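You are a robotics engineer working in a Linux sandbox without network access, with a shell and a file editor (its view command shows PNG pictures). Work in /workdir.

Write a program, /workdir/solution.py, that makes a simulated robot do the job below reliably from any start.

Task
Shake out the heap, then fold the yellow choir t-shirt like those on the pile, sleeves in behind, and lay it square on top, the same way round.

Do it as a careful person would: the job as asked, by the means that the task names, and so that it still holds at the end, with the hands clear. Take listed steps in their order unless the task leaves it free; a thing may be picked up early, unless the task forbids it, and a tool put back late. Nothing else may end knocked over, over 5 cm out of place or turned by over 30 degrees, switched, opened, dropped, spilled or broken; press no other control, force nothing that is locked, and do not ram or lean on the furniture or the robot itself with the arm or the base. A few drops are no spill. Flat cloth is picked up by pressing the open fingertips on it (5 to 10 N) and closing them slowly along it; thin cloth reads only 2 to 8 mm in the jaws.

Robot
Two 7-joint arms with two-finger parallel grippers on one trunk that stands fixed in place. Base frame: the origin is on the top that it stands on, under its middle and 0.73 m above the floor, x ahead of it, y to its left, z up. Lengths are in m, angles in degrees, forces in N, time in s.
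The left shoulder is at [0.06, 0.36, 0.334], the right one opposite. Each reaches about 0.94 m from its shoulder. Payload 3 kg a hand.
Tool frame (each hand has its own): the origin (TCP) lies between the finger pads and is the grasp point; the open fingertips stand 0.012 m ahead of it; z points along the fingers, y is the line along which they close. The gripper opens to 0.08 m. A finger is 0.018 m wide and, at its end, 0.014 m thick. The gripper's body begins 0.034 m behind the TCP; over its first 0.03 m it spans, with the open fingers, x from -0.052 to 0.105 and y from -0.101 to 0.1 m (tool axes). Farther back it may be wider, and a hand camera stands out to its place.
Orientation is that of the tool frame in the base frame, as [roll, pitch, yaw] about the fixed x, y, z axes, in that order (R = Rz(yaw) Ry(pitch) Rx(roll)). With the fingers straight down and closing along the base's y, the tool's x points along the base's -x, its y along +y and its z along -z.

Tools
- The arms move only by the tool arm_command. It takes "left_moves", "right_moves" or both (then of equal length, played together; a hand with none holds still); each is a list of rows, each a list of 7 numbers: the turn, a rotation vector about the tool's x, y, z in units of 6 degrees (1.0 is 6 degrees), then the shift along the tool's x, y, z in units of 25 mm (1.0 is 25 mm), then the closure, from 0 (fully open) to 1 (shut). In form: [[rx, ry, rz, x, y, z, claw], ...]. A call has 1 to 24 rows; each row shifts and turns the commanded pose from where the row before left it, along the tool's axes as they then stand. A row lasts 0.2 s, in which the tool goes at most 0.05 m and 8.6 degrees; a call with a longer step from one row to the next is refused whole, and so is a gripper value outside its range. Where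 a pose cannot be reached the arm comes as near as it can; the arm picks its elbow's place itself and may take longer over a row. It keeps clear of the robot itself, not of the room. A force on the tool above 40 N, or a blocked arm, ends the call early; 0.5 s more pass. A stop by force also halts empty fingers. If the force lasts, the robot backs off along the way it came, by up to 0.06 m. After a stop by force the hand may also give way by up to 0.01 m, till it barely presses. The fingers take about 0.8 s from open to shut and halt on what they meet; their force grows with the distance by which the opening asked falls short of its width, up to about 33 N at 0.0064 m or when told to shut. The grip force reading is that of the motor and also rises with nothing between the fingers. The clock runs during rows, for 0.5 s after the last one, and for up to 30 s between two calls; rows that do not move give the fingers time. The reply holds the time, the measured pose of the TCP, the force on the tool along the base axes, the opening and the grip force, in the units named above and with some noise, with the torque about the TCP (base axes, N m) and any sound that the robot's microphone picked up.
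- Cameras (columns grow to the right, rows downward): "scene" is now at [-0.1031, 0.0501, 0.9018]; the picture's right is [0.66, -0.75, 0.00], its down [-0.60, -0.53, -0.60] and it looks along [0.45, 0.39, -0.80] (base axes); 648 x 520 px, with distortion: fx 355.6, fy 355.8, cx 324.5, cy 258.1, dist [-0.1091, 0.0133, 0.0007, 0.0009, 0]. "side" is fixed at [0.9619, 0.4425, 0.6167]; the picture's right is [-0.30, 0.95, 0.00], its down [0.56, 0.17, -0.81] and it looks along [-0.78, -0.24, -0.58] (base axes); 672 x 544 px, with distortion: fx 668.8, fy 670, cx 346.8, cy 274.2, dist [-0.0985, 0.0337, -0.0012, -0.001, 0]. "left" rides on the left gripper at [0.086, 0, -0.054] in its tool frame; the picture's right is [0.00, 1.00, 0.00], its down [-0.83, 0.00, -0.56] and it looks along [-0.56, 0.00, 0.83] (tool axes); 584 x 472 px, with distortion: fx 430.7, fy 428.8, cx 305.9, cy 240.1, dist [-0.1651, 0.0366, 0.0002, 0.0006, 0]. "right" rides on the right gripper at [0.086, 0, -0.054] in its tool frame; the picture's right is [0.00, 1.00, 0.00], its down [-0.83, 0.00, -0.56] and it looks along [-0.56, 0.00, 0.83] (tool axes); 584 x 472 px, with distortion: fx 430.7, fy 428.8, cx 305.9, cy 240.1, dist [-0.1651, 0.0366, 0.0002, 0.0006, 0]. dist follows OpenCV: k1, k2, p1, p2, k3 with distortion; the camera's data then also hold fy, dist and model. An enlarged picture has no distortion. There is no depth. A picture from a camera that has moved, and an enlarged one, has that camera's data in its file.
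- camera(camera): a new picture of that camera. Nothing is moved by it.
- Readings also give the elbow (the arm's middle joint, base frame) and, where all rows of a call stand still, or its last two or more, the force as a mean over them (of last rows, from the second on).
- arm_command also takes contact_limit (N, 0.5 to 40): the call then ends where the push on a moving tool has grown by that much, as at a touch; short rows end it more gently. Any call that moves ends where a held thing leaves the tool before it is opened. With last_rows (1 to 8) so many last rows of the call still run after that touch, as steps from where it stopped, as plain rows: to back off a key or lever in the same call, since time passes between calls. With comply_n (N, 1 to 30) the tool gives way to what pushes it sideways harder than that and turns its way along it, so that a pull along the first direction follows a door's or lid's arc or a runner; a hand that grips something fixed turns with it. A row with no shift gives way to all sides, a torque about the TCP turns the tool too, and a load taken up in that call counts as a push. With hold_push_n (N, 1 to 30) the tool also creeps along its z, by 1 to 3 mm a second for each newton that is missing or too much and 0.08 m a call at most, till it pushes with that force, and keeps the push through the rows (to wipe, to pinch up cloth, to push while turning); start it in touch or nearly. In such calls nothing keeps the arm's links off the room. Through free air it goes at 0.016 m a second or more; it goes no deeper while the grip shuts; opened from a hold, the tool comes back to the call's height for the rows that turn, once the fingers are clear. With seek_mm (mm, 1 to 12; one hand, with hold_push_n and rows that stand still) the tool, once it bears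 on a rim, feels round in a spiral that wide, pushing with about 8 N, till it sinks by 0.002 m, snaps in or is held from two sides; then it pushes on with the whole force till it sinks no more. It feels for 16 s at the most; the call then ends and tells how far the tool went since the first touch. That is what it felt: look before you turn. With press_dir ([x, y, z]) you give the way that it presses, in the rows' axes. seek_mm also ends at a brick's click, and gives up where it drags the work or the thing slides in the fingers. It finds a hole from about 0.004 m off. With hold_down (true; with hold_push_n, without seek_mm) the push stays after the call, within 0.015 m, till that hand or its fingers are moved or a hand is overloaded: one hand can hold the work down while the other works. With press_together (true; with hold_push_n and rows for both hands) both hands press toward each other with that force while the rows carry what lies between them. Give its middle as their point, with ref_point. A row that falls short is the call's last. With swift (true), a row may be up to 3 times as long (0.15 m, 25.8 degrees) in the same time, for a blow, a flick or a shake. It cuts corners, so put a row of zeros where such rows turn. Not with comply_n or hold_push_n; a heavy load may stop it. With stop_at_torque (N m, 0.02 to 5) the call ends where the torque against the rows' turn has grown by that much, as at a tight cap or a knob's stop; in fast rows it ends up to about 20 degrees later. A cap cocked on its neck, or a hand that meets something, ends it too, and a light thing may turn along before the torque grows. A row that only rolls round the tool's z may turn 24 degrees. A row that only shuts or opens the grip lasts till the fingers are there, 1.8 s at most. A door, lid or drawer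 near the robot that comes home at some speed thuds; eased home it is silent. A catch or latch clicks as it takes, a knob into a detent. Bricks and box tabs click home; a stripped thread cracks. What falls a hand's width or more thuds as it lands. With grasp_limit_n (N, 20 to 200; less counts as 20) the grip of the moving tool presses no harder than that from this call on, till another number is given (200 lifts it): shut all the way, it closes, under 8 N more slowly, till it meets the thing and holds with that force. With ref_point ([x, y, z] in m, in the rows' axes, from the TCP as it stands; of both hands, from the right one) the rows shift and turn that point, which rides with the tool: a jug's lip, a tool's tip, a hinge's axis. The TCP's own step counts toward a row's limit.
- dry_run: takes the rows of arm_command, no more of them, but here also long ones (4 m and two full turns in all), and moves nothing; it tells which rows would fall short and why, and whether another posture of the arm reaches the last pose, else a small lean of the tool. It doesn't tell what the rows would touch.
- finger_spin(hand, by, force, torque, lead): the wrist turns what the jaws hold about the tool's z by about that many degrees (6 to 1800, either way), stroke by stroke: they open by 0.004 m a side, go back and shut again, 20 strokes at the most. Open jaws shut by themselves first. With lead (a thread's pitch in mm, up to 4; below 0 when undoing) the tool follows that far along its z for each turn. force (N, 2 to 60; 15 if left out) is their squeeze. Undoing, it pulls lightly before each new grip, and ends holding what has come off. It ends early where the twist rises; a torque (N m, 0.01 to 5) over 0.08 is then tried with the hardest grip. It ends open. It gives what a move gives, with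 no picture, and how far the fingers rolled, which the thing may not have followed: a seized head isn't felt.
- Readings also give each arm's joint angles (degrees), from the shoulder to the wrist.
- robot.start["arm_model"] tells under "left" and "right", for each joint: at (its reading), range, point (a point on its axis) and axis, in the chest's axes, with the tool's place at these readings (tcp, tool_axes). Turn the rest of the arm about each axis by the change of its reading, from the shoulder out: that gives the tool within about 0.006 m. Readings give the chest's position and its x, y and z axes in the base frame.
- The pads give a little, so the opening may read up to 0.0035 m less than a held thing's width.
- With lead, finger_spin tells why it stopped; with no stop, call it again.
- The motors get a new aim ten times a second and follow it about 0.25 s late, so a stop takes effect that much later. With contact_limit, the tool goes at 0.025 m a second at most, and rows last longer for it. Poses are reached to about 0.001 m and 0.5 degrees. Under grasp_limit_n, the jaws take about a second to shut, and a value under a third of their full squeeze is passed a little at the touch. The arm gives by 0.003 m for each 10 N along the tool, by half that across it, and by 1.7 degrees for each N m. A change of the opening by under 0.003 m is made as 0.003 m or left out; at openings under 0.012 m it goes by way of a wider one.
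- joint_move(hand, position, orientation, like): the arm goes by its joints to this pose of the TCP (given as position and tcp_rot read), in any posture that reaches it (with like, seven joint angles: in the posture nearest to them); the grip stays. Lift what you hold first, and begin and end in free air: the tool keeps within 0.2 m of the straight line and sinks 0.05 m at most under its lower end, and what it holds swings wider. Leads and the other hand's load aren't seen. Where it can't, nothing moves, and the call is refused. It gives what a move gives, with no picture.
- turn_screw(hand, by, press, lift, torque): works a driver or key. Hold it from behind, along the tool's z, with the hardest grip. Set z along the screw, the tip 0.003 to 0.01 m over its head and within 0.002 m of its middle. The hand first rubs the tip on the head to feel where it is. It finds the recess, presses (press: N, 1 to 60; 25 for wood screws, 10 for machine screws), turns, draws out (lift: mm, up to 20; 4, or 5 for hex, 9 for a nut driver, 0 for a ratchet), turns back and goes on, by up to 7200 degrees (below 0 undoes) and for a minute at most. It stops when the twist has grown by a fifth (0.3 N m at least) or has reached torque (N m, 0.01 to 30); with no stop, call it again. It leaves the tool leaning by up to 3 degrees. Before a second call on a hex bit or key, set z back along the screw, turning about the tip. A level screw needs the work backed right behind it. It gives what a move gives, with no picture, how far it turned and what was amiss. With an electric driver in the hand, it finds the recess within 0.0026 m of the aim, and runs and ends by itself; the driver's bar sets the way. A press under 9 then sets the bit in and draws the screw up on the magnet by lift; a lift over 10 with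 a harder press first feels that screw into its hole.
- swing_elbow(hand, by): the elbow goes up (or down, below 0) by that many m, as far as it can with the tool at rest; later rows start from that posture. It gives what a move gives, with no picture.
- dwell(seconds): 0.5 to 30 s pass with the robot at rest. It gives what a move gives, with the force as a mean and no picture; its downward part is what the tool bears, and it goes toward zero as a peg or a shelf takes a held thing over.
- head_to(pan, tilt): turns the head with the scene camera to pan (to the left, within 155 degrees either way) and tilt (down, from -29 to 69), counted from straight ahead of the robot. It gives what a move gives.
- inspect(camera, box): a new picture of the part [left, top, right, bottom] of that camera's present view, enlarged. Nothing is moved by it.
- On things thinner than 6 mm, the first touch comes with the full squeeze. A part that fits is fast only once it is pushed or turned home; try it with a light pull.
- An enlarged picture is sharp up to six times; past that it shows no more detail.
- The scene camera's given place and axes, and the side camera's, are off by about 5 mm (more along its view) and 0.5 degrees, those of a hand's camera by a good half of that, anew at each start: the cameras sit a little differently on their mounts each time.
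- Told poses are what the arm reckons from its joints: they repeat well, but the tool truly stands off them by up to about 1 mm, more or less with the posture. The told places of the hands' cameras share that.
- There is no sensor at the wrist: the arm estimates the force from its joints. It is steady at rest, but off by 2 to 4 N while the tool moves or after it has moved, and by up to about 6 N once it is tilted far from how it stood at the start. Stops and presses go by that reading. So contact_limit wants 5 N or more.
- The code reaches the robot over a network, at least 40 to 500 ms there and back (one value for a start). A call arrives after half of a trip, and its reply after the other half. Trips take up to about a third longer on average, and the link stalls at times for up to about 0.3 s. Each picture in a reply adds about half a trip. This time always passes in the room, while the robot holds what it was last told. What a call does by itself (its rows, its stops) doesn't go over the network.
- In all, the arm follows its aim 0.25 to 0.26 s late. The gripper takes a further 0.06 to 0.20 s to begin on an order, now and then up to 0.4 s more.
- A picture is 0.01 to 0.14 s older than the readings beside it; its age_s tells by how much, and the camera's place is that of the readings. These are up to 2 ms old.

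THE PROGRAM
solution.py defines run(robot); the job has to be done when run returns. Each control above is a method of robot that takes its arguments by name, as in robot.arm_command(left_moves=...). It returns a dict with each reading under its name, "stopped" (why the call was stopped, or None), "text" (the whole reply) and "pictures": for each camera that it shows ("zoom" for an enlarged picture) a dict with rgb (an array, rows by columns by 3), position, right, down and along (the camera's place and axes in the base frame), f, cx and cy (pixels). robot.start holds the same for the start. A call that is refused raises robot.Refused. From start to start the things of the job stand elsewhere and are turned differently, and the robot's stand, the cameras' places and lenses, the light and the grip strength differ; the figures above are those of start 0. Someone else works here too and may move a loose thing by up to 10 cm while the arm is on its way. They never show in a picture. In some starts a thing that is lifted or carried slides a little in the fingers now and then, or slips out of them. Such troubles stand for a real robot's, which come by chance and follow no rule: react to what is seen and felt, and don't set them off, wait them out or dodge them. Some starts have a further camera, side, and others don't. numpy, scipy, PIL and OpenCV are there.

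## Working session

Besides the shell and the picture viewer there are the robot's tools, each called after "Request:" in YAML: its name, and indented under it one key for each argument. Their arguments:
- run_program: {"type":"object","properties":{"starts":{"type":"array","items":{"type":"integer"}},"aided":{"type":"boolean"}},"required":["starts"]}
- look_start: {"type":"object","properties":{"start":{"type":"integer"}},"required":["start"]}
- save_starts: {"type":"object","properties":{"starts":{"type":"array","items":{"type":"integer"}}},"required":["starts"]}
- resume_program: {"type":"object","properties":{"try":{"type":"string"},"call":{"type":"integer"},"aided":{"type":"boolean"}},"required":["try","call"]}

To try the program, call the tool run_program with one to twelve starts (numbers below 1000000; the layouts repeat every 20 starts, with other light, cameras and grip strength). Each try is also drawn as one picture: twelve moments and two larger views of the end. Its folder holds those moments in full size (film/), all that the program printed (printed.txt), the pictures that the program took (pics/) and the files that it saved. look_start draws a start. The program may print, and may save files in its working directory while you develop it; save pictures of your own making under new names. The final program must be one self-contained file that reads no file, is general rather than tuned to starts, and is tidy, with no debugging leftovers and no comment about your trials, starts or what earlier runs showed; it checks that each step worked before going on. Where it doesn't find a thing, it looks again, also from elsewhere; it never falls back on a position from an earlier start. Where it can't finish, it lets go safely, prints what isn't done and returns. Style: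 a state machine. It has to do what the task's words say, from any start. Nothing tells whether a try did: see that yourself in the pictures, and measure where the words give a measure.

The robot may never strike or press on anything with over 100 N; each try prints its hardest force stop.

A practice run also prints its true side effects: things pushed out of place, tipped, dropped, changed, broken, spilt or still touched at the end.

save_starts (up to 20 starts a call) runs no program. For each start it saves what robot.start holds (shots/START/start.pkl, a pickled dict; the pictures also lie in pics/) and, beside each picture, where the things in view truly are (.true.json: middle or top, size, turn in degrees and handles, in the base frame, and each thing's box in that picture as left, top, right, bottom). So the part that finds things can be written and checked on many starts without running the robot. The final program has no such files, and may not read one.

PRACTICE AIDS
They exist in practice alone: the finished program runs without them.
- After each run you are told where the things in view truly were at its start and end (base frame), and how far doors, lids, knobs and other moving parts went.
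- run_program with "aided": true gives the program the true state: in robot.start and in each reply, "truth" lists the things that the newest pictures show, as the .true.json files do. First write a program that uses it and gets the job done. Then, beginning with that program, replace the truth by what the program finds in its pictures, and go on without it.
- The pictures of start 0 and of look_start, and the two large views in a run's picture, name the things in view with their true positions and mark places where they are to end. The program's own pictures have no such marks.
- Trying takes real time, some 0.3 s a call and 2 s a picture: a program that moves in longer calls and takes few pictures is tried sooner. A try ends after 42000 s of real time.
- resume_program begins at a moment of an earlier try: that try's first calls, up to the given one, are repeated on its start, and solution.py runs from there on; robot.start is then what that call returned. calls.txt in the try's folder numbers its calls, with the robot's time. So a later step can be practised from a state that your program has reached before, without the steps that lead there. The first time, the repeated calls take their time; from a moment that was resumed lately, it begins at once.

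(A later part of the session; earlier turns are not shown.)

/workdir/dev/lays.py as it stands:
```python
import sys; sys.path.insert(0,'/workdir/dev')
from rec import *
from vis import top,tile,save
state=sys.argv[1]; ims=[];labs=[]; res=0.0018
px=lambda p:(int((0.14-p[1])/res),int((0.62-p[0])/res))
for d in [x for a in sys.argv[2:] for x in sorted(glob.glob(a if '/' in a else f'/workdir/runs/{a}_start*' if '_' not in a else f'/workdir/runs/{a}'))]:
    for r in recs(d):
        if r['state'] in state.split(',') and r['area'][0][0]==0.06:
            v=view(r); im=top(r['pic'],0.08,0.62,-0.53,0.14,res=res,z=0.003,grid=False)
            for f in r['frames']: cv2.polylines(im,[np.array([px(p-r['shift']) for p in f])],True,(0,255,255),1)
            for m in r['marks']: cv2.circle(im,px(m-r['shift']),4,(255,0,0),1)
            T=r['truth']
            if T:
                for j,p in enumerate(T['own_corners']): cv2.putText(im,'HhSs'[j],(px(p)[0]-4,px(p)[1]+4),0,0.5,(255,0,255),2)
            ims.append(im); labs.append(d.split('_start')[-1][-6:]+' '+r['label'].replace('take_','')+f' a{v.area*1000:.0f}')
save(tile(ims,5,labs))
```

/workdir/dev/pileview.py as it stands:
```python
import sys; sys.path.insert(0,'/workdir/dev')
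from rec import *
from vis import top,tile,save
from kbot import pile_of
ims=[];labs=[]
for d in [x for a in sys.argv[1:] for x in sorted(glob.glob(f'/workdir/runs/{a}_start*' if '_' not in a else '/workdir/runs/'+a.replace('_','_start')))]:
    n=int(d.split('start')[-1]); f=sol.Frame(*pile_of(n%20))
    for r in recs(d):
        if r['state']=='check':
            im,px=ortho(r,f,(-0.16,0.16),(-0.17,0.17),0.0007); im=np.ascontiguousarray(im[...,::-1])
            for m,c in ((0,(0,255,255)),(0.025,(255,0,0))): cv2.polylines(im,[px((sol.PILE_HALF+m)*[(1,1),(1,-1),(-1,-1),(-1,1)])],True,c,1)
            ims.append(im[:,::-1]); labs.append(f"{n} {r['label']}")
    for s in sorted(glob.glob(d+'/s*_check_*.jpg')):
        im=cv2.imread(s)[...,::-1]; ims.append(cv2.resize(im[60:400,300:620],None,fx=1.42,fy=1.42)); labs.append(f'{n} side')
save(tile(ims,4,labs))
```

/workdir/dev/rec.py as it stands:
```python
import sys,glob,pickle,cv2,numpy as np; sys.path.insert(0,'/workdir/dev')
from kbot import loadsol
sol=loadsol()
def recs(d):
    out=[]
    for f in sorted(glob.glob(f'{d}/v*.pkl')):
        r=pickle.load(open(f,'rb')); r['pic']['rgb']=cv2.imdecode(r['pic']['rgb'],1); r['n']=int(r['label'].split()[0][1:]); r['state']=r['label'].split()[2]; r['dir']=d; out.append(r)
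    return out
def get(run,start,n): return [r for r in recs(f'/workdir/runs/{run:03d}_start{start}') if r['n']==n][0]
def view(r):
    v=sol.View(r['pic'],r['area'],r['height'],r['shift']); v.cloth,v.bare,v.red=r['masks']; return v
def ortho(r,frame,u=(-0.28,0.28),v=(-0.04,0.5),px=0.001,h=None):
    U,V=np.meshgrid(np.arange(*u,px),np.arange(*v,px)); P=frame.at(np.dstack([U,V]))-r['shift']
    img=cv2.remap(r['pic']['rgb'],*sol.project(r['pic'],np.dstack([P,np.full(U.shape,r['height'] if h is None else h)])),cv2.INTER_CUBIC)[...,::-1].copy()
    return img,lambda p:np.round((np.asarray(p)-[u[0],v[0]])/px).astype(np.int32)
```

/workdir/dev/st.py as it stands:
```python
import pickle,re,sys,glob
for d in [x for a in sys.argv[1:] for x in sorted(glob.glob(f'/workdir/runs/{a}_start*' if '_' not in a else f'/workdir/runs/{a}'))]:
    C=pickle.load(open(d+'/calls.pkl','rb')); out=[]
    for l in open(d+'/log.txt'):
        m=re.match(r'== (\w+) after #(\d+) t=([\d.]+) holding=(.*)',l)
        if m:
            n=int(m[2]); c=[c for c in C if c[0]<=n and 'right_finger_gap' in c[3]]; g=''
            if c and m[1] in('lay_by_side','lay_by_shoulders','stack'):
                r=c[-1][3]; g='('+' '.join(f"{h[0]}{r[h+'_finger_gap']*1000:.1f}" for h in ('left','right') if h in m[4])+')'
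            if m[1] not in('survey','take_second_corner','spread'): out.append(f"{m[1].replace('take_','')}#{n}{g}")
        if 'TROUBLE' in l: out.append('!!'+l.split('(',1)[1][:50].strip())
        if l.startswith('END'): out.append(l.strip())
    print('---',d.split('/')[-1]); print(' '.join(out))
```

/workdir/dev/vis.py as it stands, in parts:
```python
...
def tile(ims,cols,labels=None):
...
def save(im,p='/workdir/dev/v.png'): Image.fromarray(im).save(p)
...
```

```bash
cd /workdir/dev; python3 st.py 020; python3 pileview.py 020
```

```text
--- 020_start20
heap#0 hang#9 hang#21 choose_holds#36 assess#38 shoulders#41 lay_by_shoulders#48(l3.5 r2.2) assess#54 halve#58 fold#67 stack#79(l6.6 r6.6) pat#85 check#91 END done True t 166.4 real 3375.411
--- 020_start24
heap#0 hang#9 hang#22 choose_holds#37 lay_by_hem#42 choose_holds#49 assess#51 hem#54 hang#59 choose_holds#74 assess#76 hem#79 hang#85 choose_holds#100 lay_by_hem#105 choose_holds#112 assess#114 hem#117 hang#122 choose_holds#137 assess#139 hem#142 hang#147 choose_holds#162 assess#164 shoulders#167 lay_by_shoulders#175(l2.4 r2.4) assess#181 hem#185 hang#190 choose_holds#205 assess#207 hem#210 hang#215 choose_holds#230 lay_by_hem#235 choose_holds#242 assess#244 shoulders#247 !!'the fingers found no hold') recover#262 assess#263 hem#267 hang#272 choose_holds#287 assess#289 shoulders#292 hem#292 hang#297 choose_holds#312 lay_by_hem#317 choose_holds#324 assess#326 hem#329 hang#334 END done False t 614.8 real 10055.562
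--- 020_start29
heap#0 hang#9 hang#21 choose_holds#36 assess#38 shoulders#41 lay_by_shoulders#49(l2.5 r2.3) assess#55 halve#59 fold#71 stack#83(l4.8 r8.0) pat#89 check#95 END done True t 178.5 real 3553.192
--- 020_start30
heap#0 hang#9 hang#21 choose_holds#36 assess#38 hem#41 hang#47 choose_holds#62 lay_by_side#67(l3.1 r2.7) assess#72 halve#76 fold#85 stack#100(l6.4 r8.5) pat#106 check#112 off#115 hang#121 hang#133 choose_holds#148 assess#150 shoulders#153 lay_by_shoulders#159(l2.2 r2.9) assess#165 side#169 lay_by_side#175(l2.5 r2.7) assess#179 side#183 lay_by_side#189(l2.7 r2.4) assess#193 halve#197 fold#205 stack#217(l7.1 r7.4) pat#223 check#229 END done True t 423.1 real 7755.497
--- 020_start32
heap#0 hang#9 hang#21 choose_holds#36 assess#38 shoulders#41 hem#41 hang#46 choose_holds#61 assess#63 hem#66 hang#71 choose_holds#86 assess#88 shoulders#91 lay_by_shoulders#98(l5.7 r5.4) assess#104 halve#108 fold#116 stack#128(l6.2 r7.8) pat#134 check#140 END done True t 258.4 real 5295.238
--- 020_start36
heap#0 hang#9 hang#21 choose_holds#36 assess#38 shoulders#41 lay_by_shoulders#47(l2.5 r3.9) assess#53 hem#57 hang#62 choose_holds#77 lay_by_hem#82 choose_holds#89 assess#91 hem#94 hang#99 choose_holds#114 assess#116 shoulders#119 lay_by_shoulders#125(l5.9 r2.5) assess#130 shoulders#134 lay_by_shoulders#140(l7.3 r2.8) assess#146 hem#150 hang#155 choose_holds#170 lay_by_side#175(l3.9 r3.9) assess#180 side#184 lay_by_side#190(l7.8 r4.5) assess#194 side#198 lay_by_side#204(l3.6 r3.6) assess#208 side#212 !!'there is no corner to take') recover#212 assess#213 side#214 !!'there is no corner to take') recover#214 assess#215 side#216 !!'there is no corner to take') recover#216 assess#217 side#218 !!'there is no corner to take') recover#218 assess#219 hem#220 hang#228 choose_holds#243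 assess#245 shoulders#248 lay_by_shoulders#255(l2.8 r3.1) assess#261 halve#265 !!'stopped in row 6 (right hand): the arm was blocke recover#272 hang#274 !!'stopped in row 3 (right hand): the arm was blocke recover#275 hang#276 choose_holds#291 assess#293 hem#296 hang#301 choose_holds#316 assess#318 shoulders#321 lay_by_shoulders#328(l2.0 r2.2) assess#334 END done False t 605.6 real 9771.157
```

View /workdir/dev/v.png

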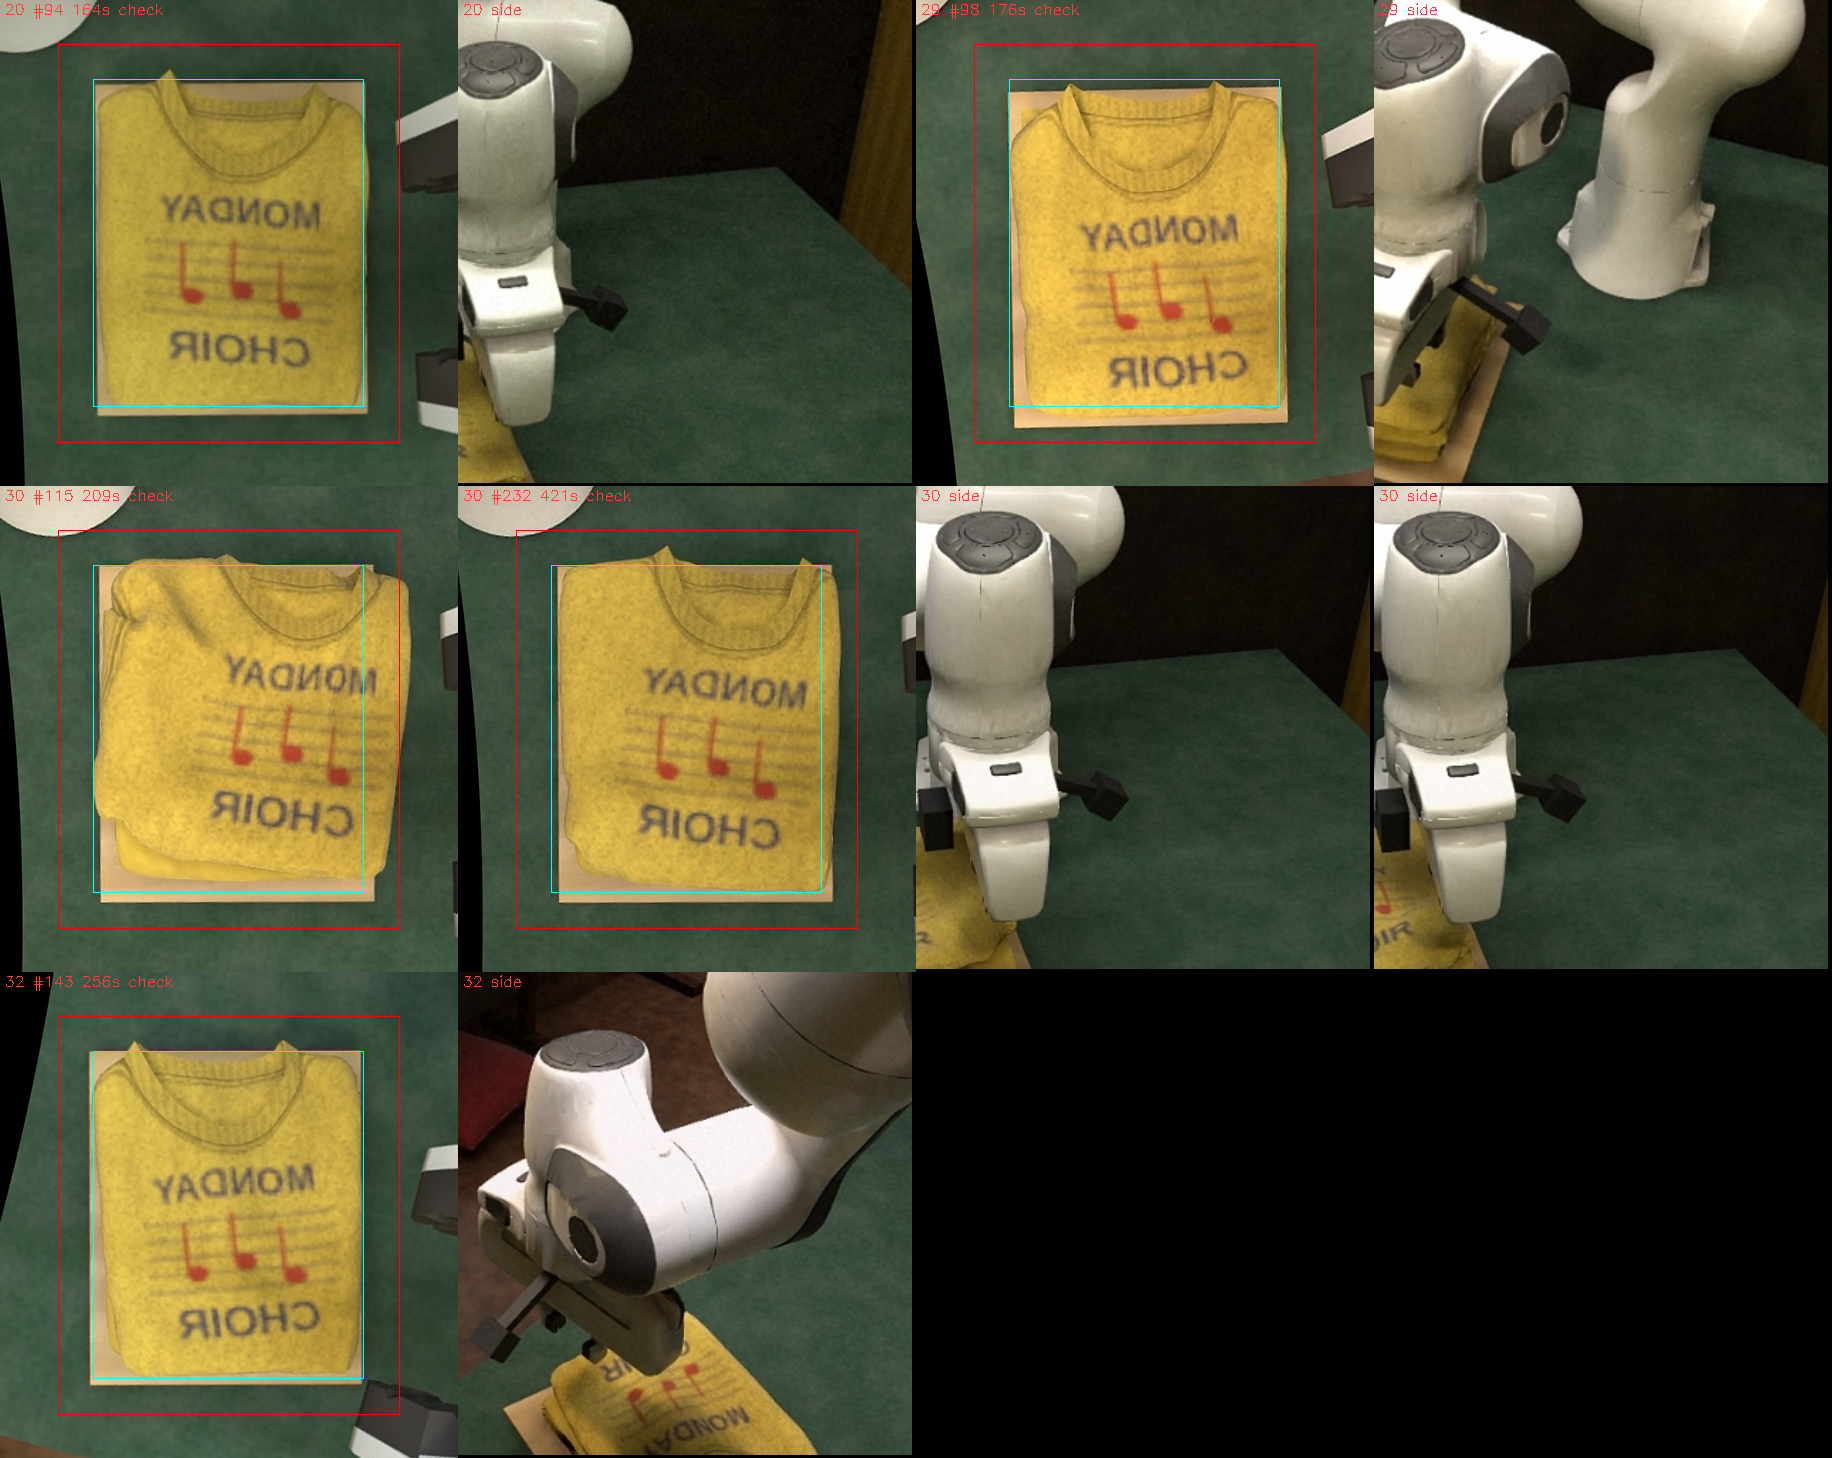

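```bash
cd /workdir/dev; python3 lays.py choose_holds,assess 020_start24;  python3 -c "
from PIL import Image
im=Image.open('/workdir/dev/v.png'); print(im.size); im.resize((im.width*4//5,im.height*4//5)).save('/workdir/dev/v.png')"
```

```text
(1865, 1500)
```

View /workdir/dev/v.png

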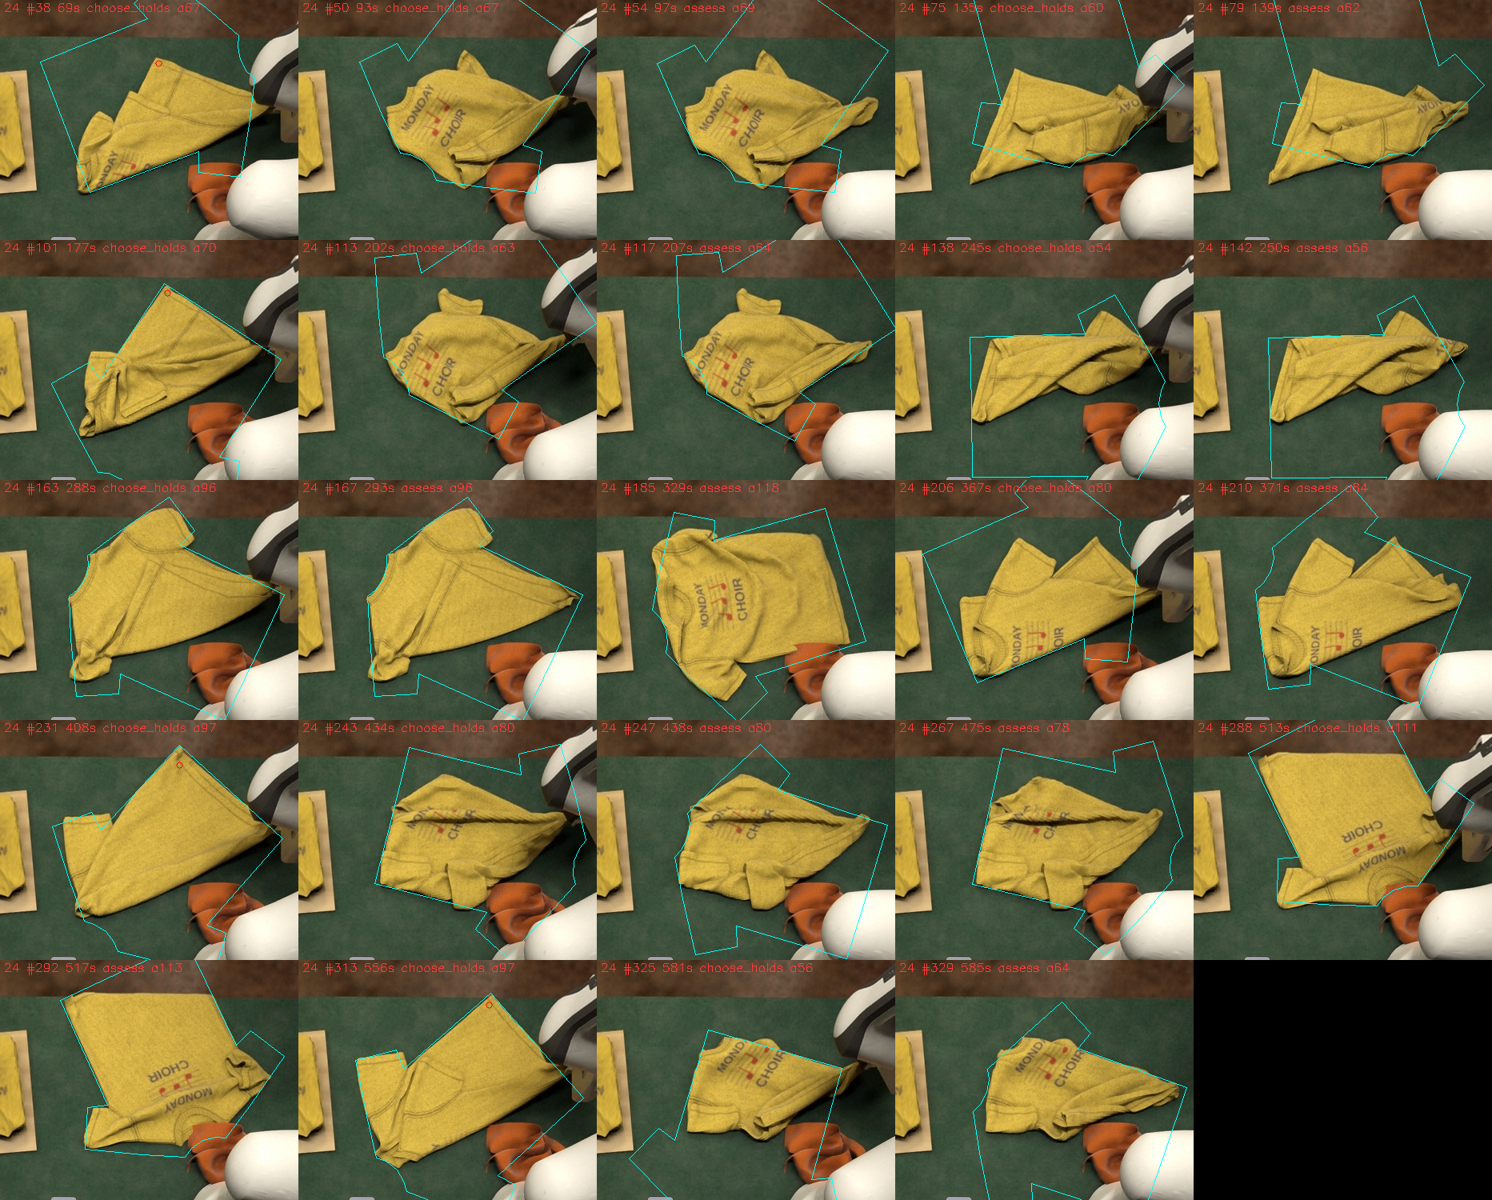

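```bash
cd /workdir/dev; cat snaps.py; ls /workdir/runs/020_start*/s0*lay_by*; python3 - <<'E'
import glob,cv2,numpy as np,sys
sys.path.insert(0,'/workdir/dev')
from vis import tile,save
F=sorted(glob.glob('/workdir/runs/020_start*/s0*lay_by*'))
ims=[cv2.resize(cv2.imread(f)[...,::-1],(400,324),interpolation=cv2.INTER_AREA) for f in F]
save(tile(ims,4,[f.split('start')[1][:2]+f.split('/')[-1][4:-8] for f in F]))
E
```

```text
import sys,glob,cv2,numpy as np,os
K={x.split('=')[0]:eval(x.split('=')[1]) for x in sys.argv[1:] if '=' in x}; F=[f for d in sys.argv[1:] if '=' not in d for f in sorted(glob.glob(d+'/s[0-9]*.jpg'))][K.get('first',0):K.get('last',99)]
cols=K.get('cols',4); w=1860//cols; T=[]
for f in F:
    im=cv2.imread(f); b=K.get('box'); im=im[b[1]:b[3],b[0]:b[2]] if b else im; im=cv2.resize(im,(w,int(w*K.get('asp',0.8)))); cv2.putText(im,os.path.basename(f)[:-4],(3,14),0,0.5,(0,255,255)); T.append(im)
T+=[T[0]*0]*(-len(T)%cols); cv2.imwrite('/workdir/dev/v2.png',np.vstack([np.hstack(T[k:k+cols]) for k in range(0,len(T),cols)]))
/workdir/runs/020_start20/s000_51_lay_by_shoulders_side.jpg
/workdir/runs/020_start24/s000_45_lay_by_hem_side.jpg
/workdir/runs/020_start24/s001_108_lay_by_hem_side.jpg
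/workdir/runs/020_start24/s002_178_lay_by_shoulders_side.jpg
/workdir/runs/020_start24/s003_238_lay_by_hem_side.jpg
/workdir/runs/020_start24/s004_320_lay_by_hem_side.jpg
/workdir/runs/020_start29/s000_52_lay_by_shoulders_side.jpg
/workdir/runs/020_start30/s002_162_lay_by_shoulders_side.jpg
/workdir/runs/020_start32/s000_101_lay_by_shoulders_side.jpg
/workdir/runs/020_start36/s000_50_lay_by_shoulders_side.jpg
/workdir/runs/020_start36/s001_85_lay_by_hem_side.jpg
/workdir/runs/020_start36/s002_128_lay_by_shoulders_side.jpg
/workdir/runs/020_start36/s003_143_lay_by_shoulders_side.jpg
/workdir/runs/020_start36/s004_258_lay_by_shoulders_side.jpg
/workdir/runs/020_start36/s005_331_lay_by_shoulders_side.jpg
```

View /workdir/dev/v.png

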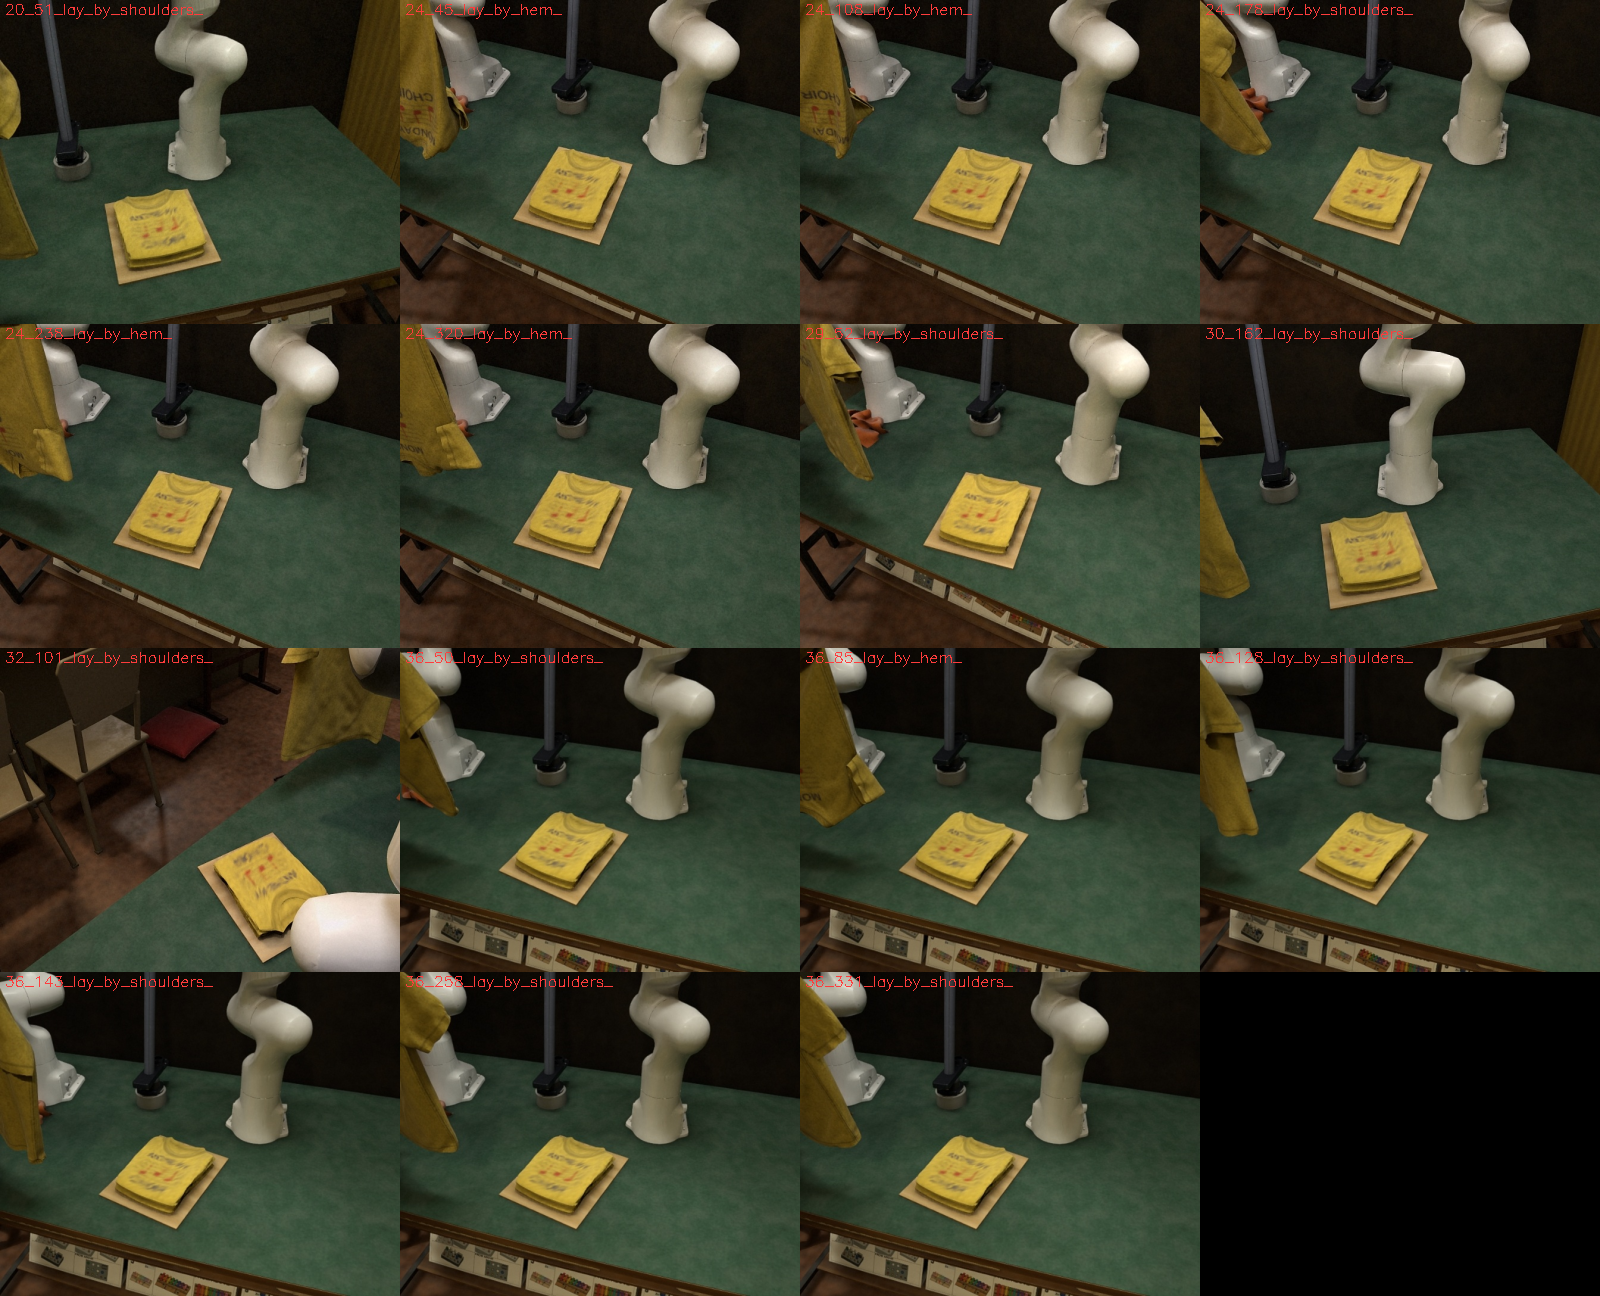

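```bash
cd /workdir/dev; python3 lays.py choose_holds,assess 020_start36;  python3 -c "
from PIL import Image
im=Image.open('/workdir/dev/v.png'); print(im.size); im.resize((im.width*5//6,im.height*5//6)).save('/workdir/dev/v.png')"; grep -n "yoke\|seen" /workdir/runs/020_start36/log.txt | cut -c1-150 | sed -n 1,90p
```

```text
(1865, 1800)
47:    yoke 0.833 [0.484, -0.332] 149.0 print_up False red 0 seams 4.701 37.871 right at [0.161, 0.049]
53:    yoke 0.917 [0.485, -0.331] 150.0 print_up False red 0 seams 4.516 33.664 right at [0.222, -0.053]
74:    yoke 0.7 [0.365, 0.077] -93.0 print_up False red 6 seams 28.578 29.908 right at [0.088, 0.624]
103:    yoke 0.717 [0.146, -0.064] -47.0 print_up True red 29 seams 12.634 22.457 right at [-0.105, 0.424]
118:    yoke 0.85 [0.467, -0.179] -164.5 print_up True red 245 seams 28.562 22.594 right at [0.218, 0.159]
124:    yoke 0.783 [0.466, -0.18] -164.5 print_up True red 274 seams 27.13 23.184 right at [0.345, 0.143]
153:    yoke 0.95 [0.526, -0.315] 155.5 print_up False red 0 seams 7.098 36.169 right at [0.194, 0.094]
159:    yoke 1.0 [0.528, -0.316] 156.0 print_up False red 0 seams 7.442 4.188 right at [0.258, 0.002]
179:    yoke 0.867 [0.275, -0.007] -66.0 print_up True red 166 seams 4.313 7.157 right at [-0.088, 0.555]
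180:    seen (-0.11, 0.07, 0.4, 0.5) 0.25
201:    yoke 0.533 [0.343, 0.061] -84.0 print_up True red 98 seams 24.155 15.801 right at [0.013, 0.615]
230:    yoke 0.8 [0.461, -0.071] -124.0 print_up True red 197 seams 3.245 2.227 right at [0.115, 0.351]
231:    seen (0.04, 0.18, -0.01, 0.08) 0.875
248:    yoke 0.867 [0.328, -0.005] -79.5 print_up True red 215 seams 2.289 2.615 right at [-0.009, 0.553]
249:    seen (-0.11, 0.07, 0.4, 0.5) 1.0
250:    seen (-0.2, 0.2, 0.225, 0.25) 0.75
270:    yoke 0.9 [0.292, 0.009] -65.5 print_up True red 178 seams 2.352 2.215 right at [-0.116, 0.562]
271:    seen (-0.11, 0.07, 0.4, 0.5) 1.0
272:    seen (-0.2, 0.2, 0.225, 0.25) 0.25
292:    yoke 1.0 [0.304, 0.014] -69.0 print_up True red 205 seams 2.367 2.504 right at [-0.094, 0.568]
293:    seen (-0.11, 0.07, 0.4, 0.5) 0.972
300:    yoke 1.0 [0.304, 0.013] -69.0 print_up True red 209 seams 2.395 2.192 right at [-0.094, 0.568]
301:    seen (-0.11, 0.07, 0.4, 0.5) 1.0
308:    yoke 1.0 [0.304, 0.014] -69.0 print_up True red 207 seams 2.35 2.312 right at [-0.093, 0.568]
309:    seen (-0.11, 0.07, 0.4, 0.5) 0.972
316:    yoke 1.0 [0.304, 0.013] -69.0 print_up True red 204 seams 2.255 2.37 right at [-0.093, 0.567]
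317:    seen (-0.11, 0.07, 0.4, 0.5) 0.972
324:    yoke 1.0 [0.304, 0.013] -69.0 print_up True red 208 seams 2.135 2.457 right at [-0.094, 0.567]
356:    yoke 1.0 [0.439, -0.046] -122.5 print_up False red 0 seams 6.443 6.889 right at [0.15, 0.385]
362:    yoke 1.0 [0.44, -0.047] -122.5 print_up False red 0 seams 6.001 7.105 right at [0.253, 0.435]
384:    yoke 0.75 [0.308, 0.038] -79.0 print_up True red 214 seams 2.065 2.393 right at [-0.002, 0.599]
385:    seen (-0.11, 0.07, 0.4, 0.5) 1.0
386:    seen (-0.2, 0.2, 0.225, 0.25) 1.0
387:    seen (-0.1, 0.07, 0.4, 0.5) 1.0
428:    yoke 0.567 [0.089, -0.294] 8.0 print_up False red 0 seams 16.286 44.881 right at [-0.164, 0.25]
434:    yoke 0.667 [0.092, -0.305] 9.5 print_up False red 0 seams 79.324 48.648 right at [-0.296, 0.283]
463:    yoke 1.0 [0.414, -0.053] -120.5 print_up False red 5 seams 53.354 8.585 right at [0.156, 0.371]
469:    yoke 1.0 [0.414, -0.053] -120.5 print_up False red 2 seams 53.346 7.998 right at [0.258, 0.425]
491:    yoke 0.933 [0.276, 0.009] -69.0 print_up True red 244 seams 3.356 9.73 right at [-0.066, 0.574]
492:    seen (-0.11, 0.07, 0.4, 0.5) 1.0
```

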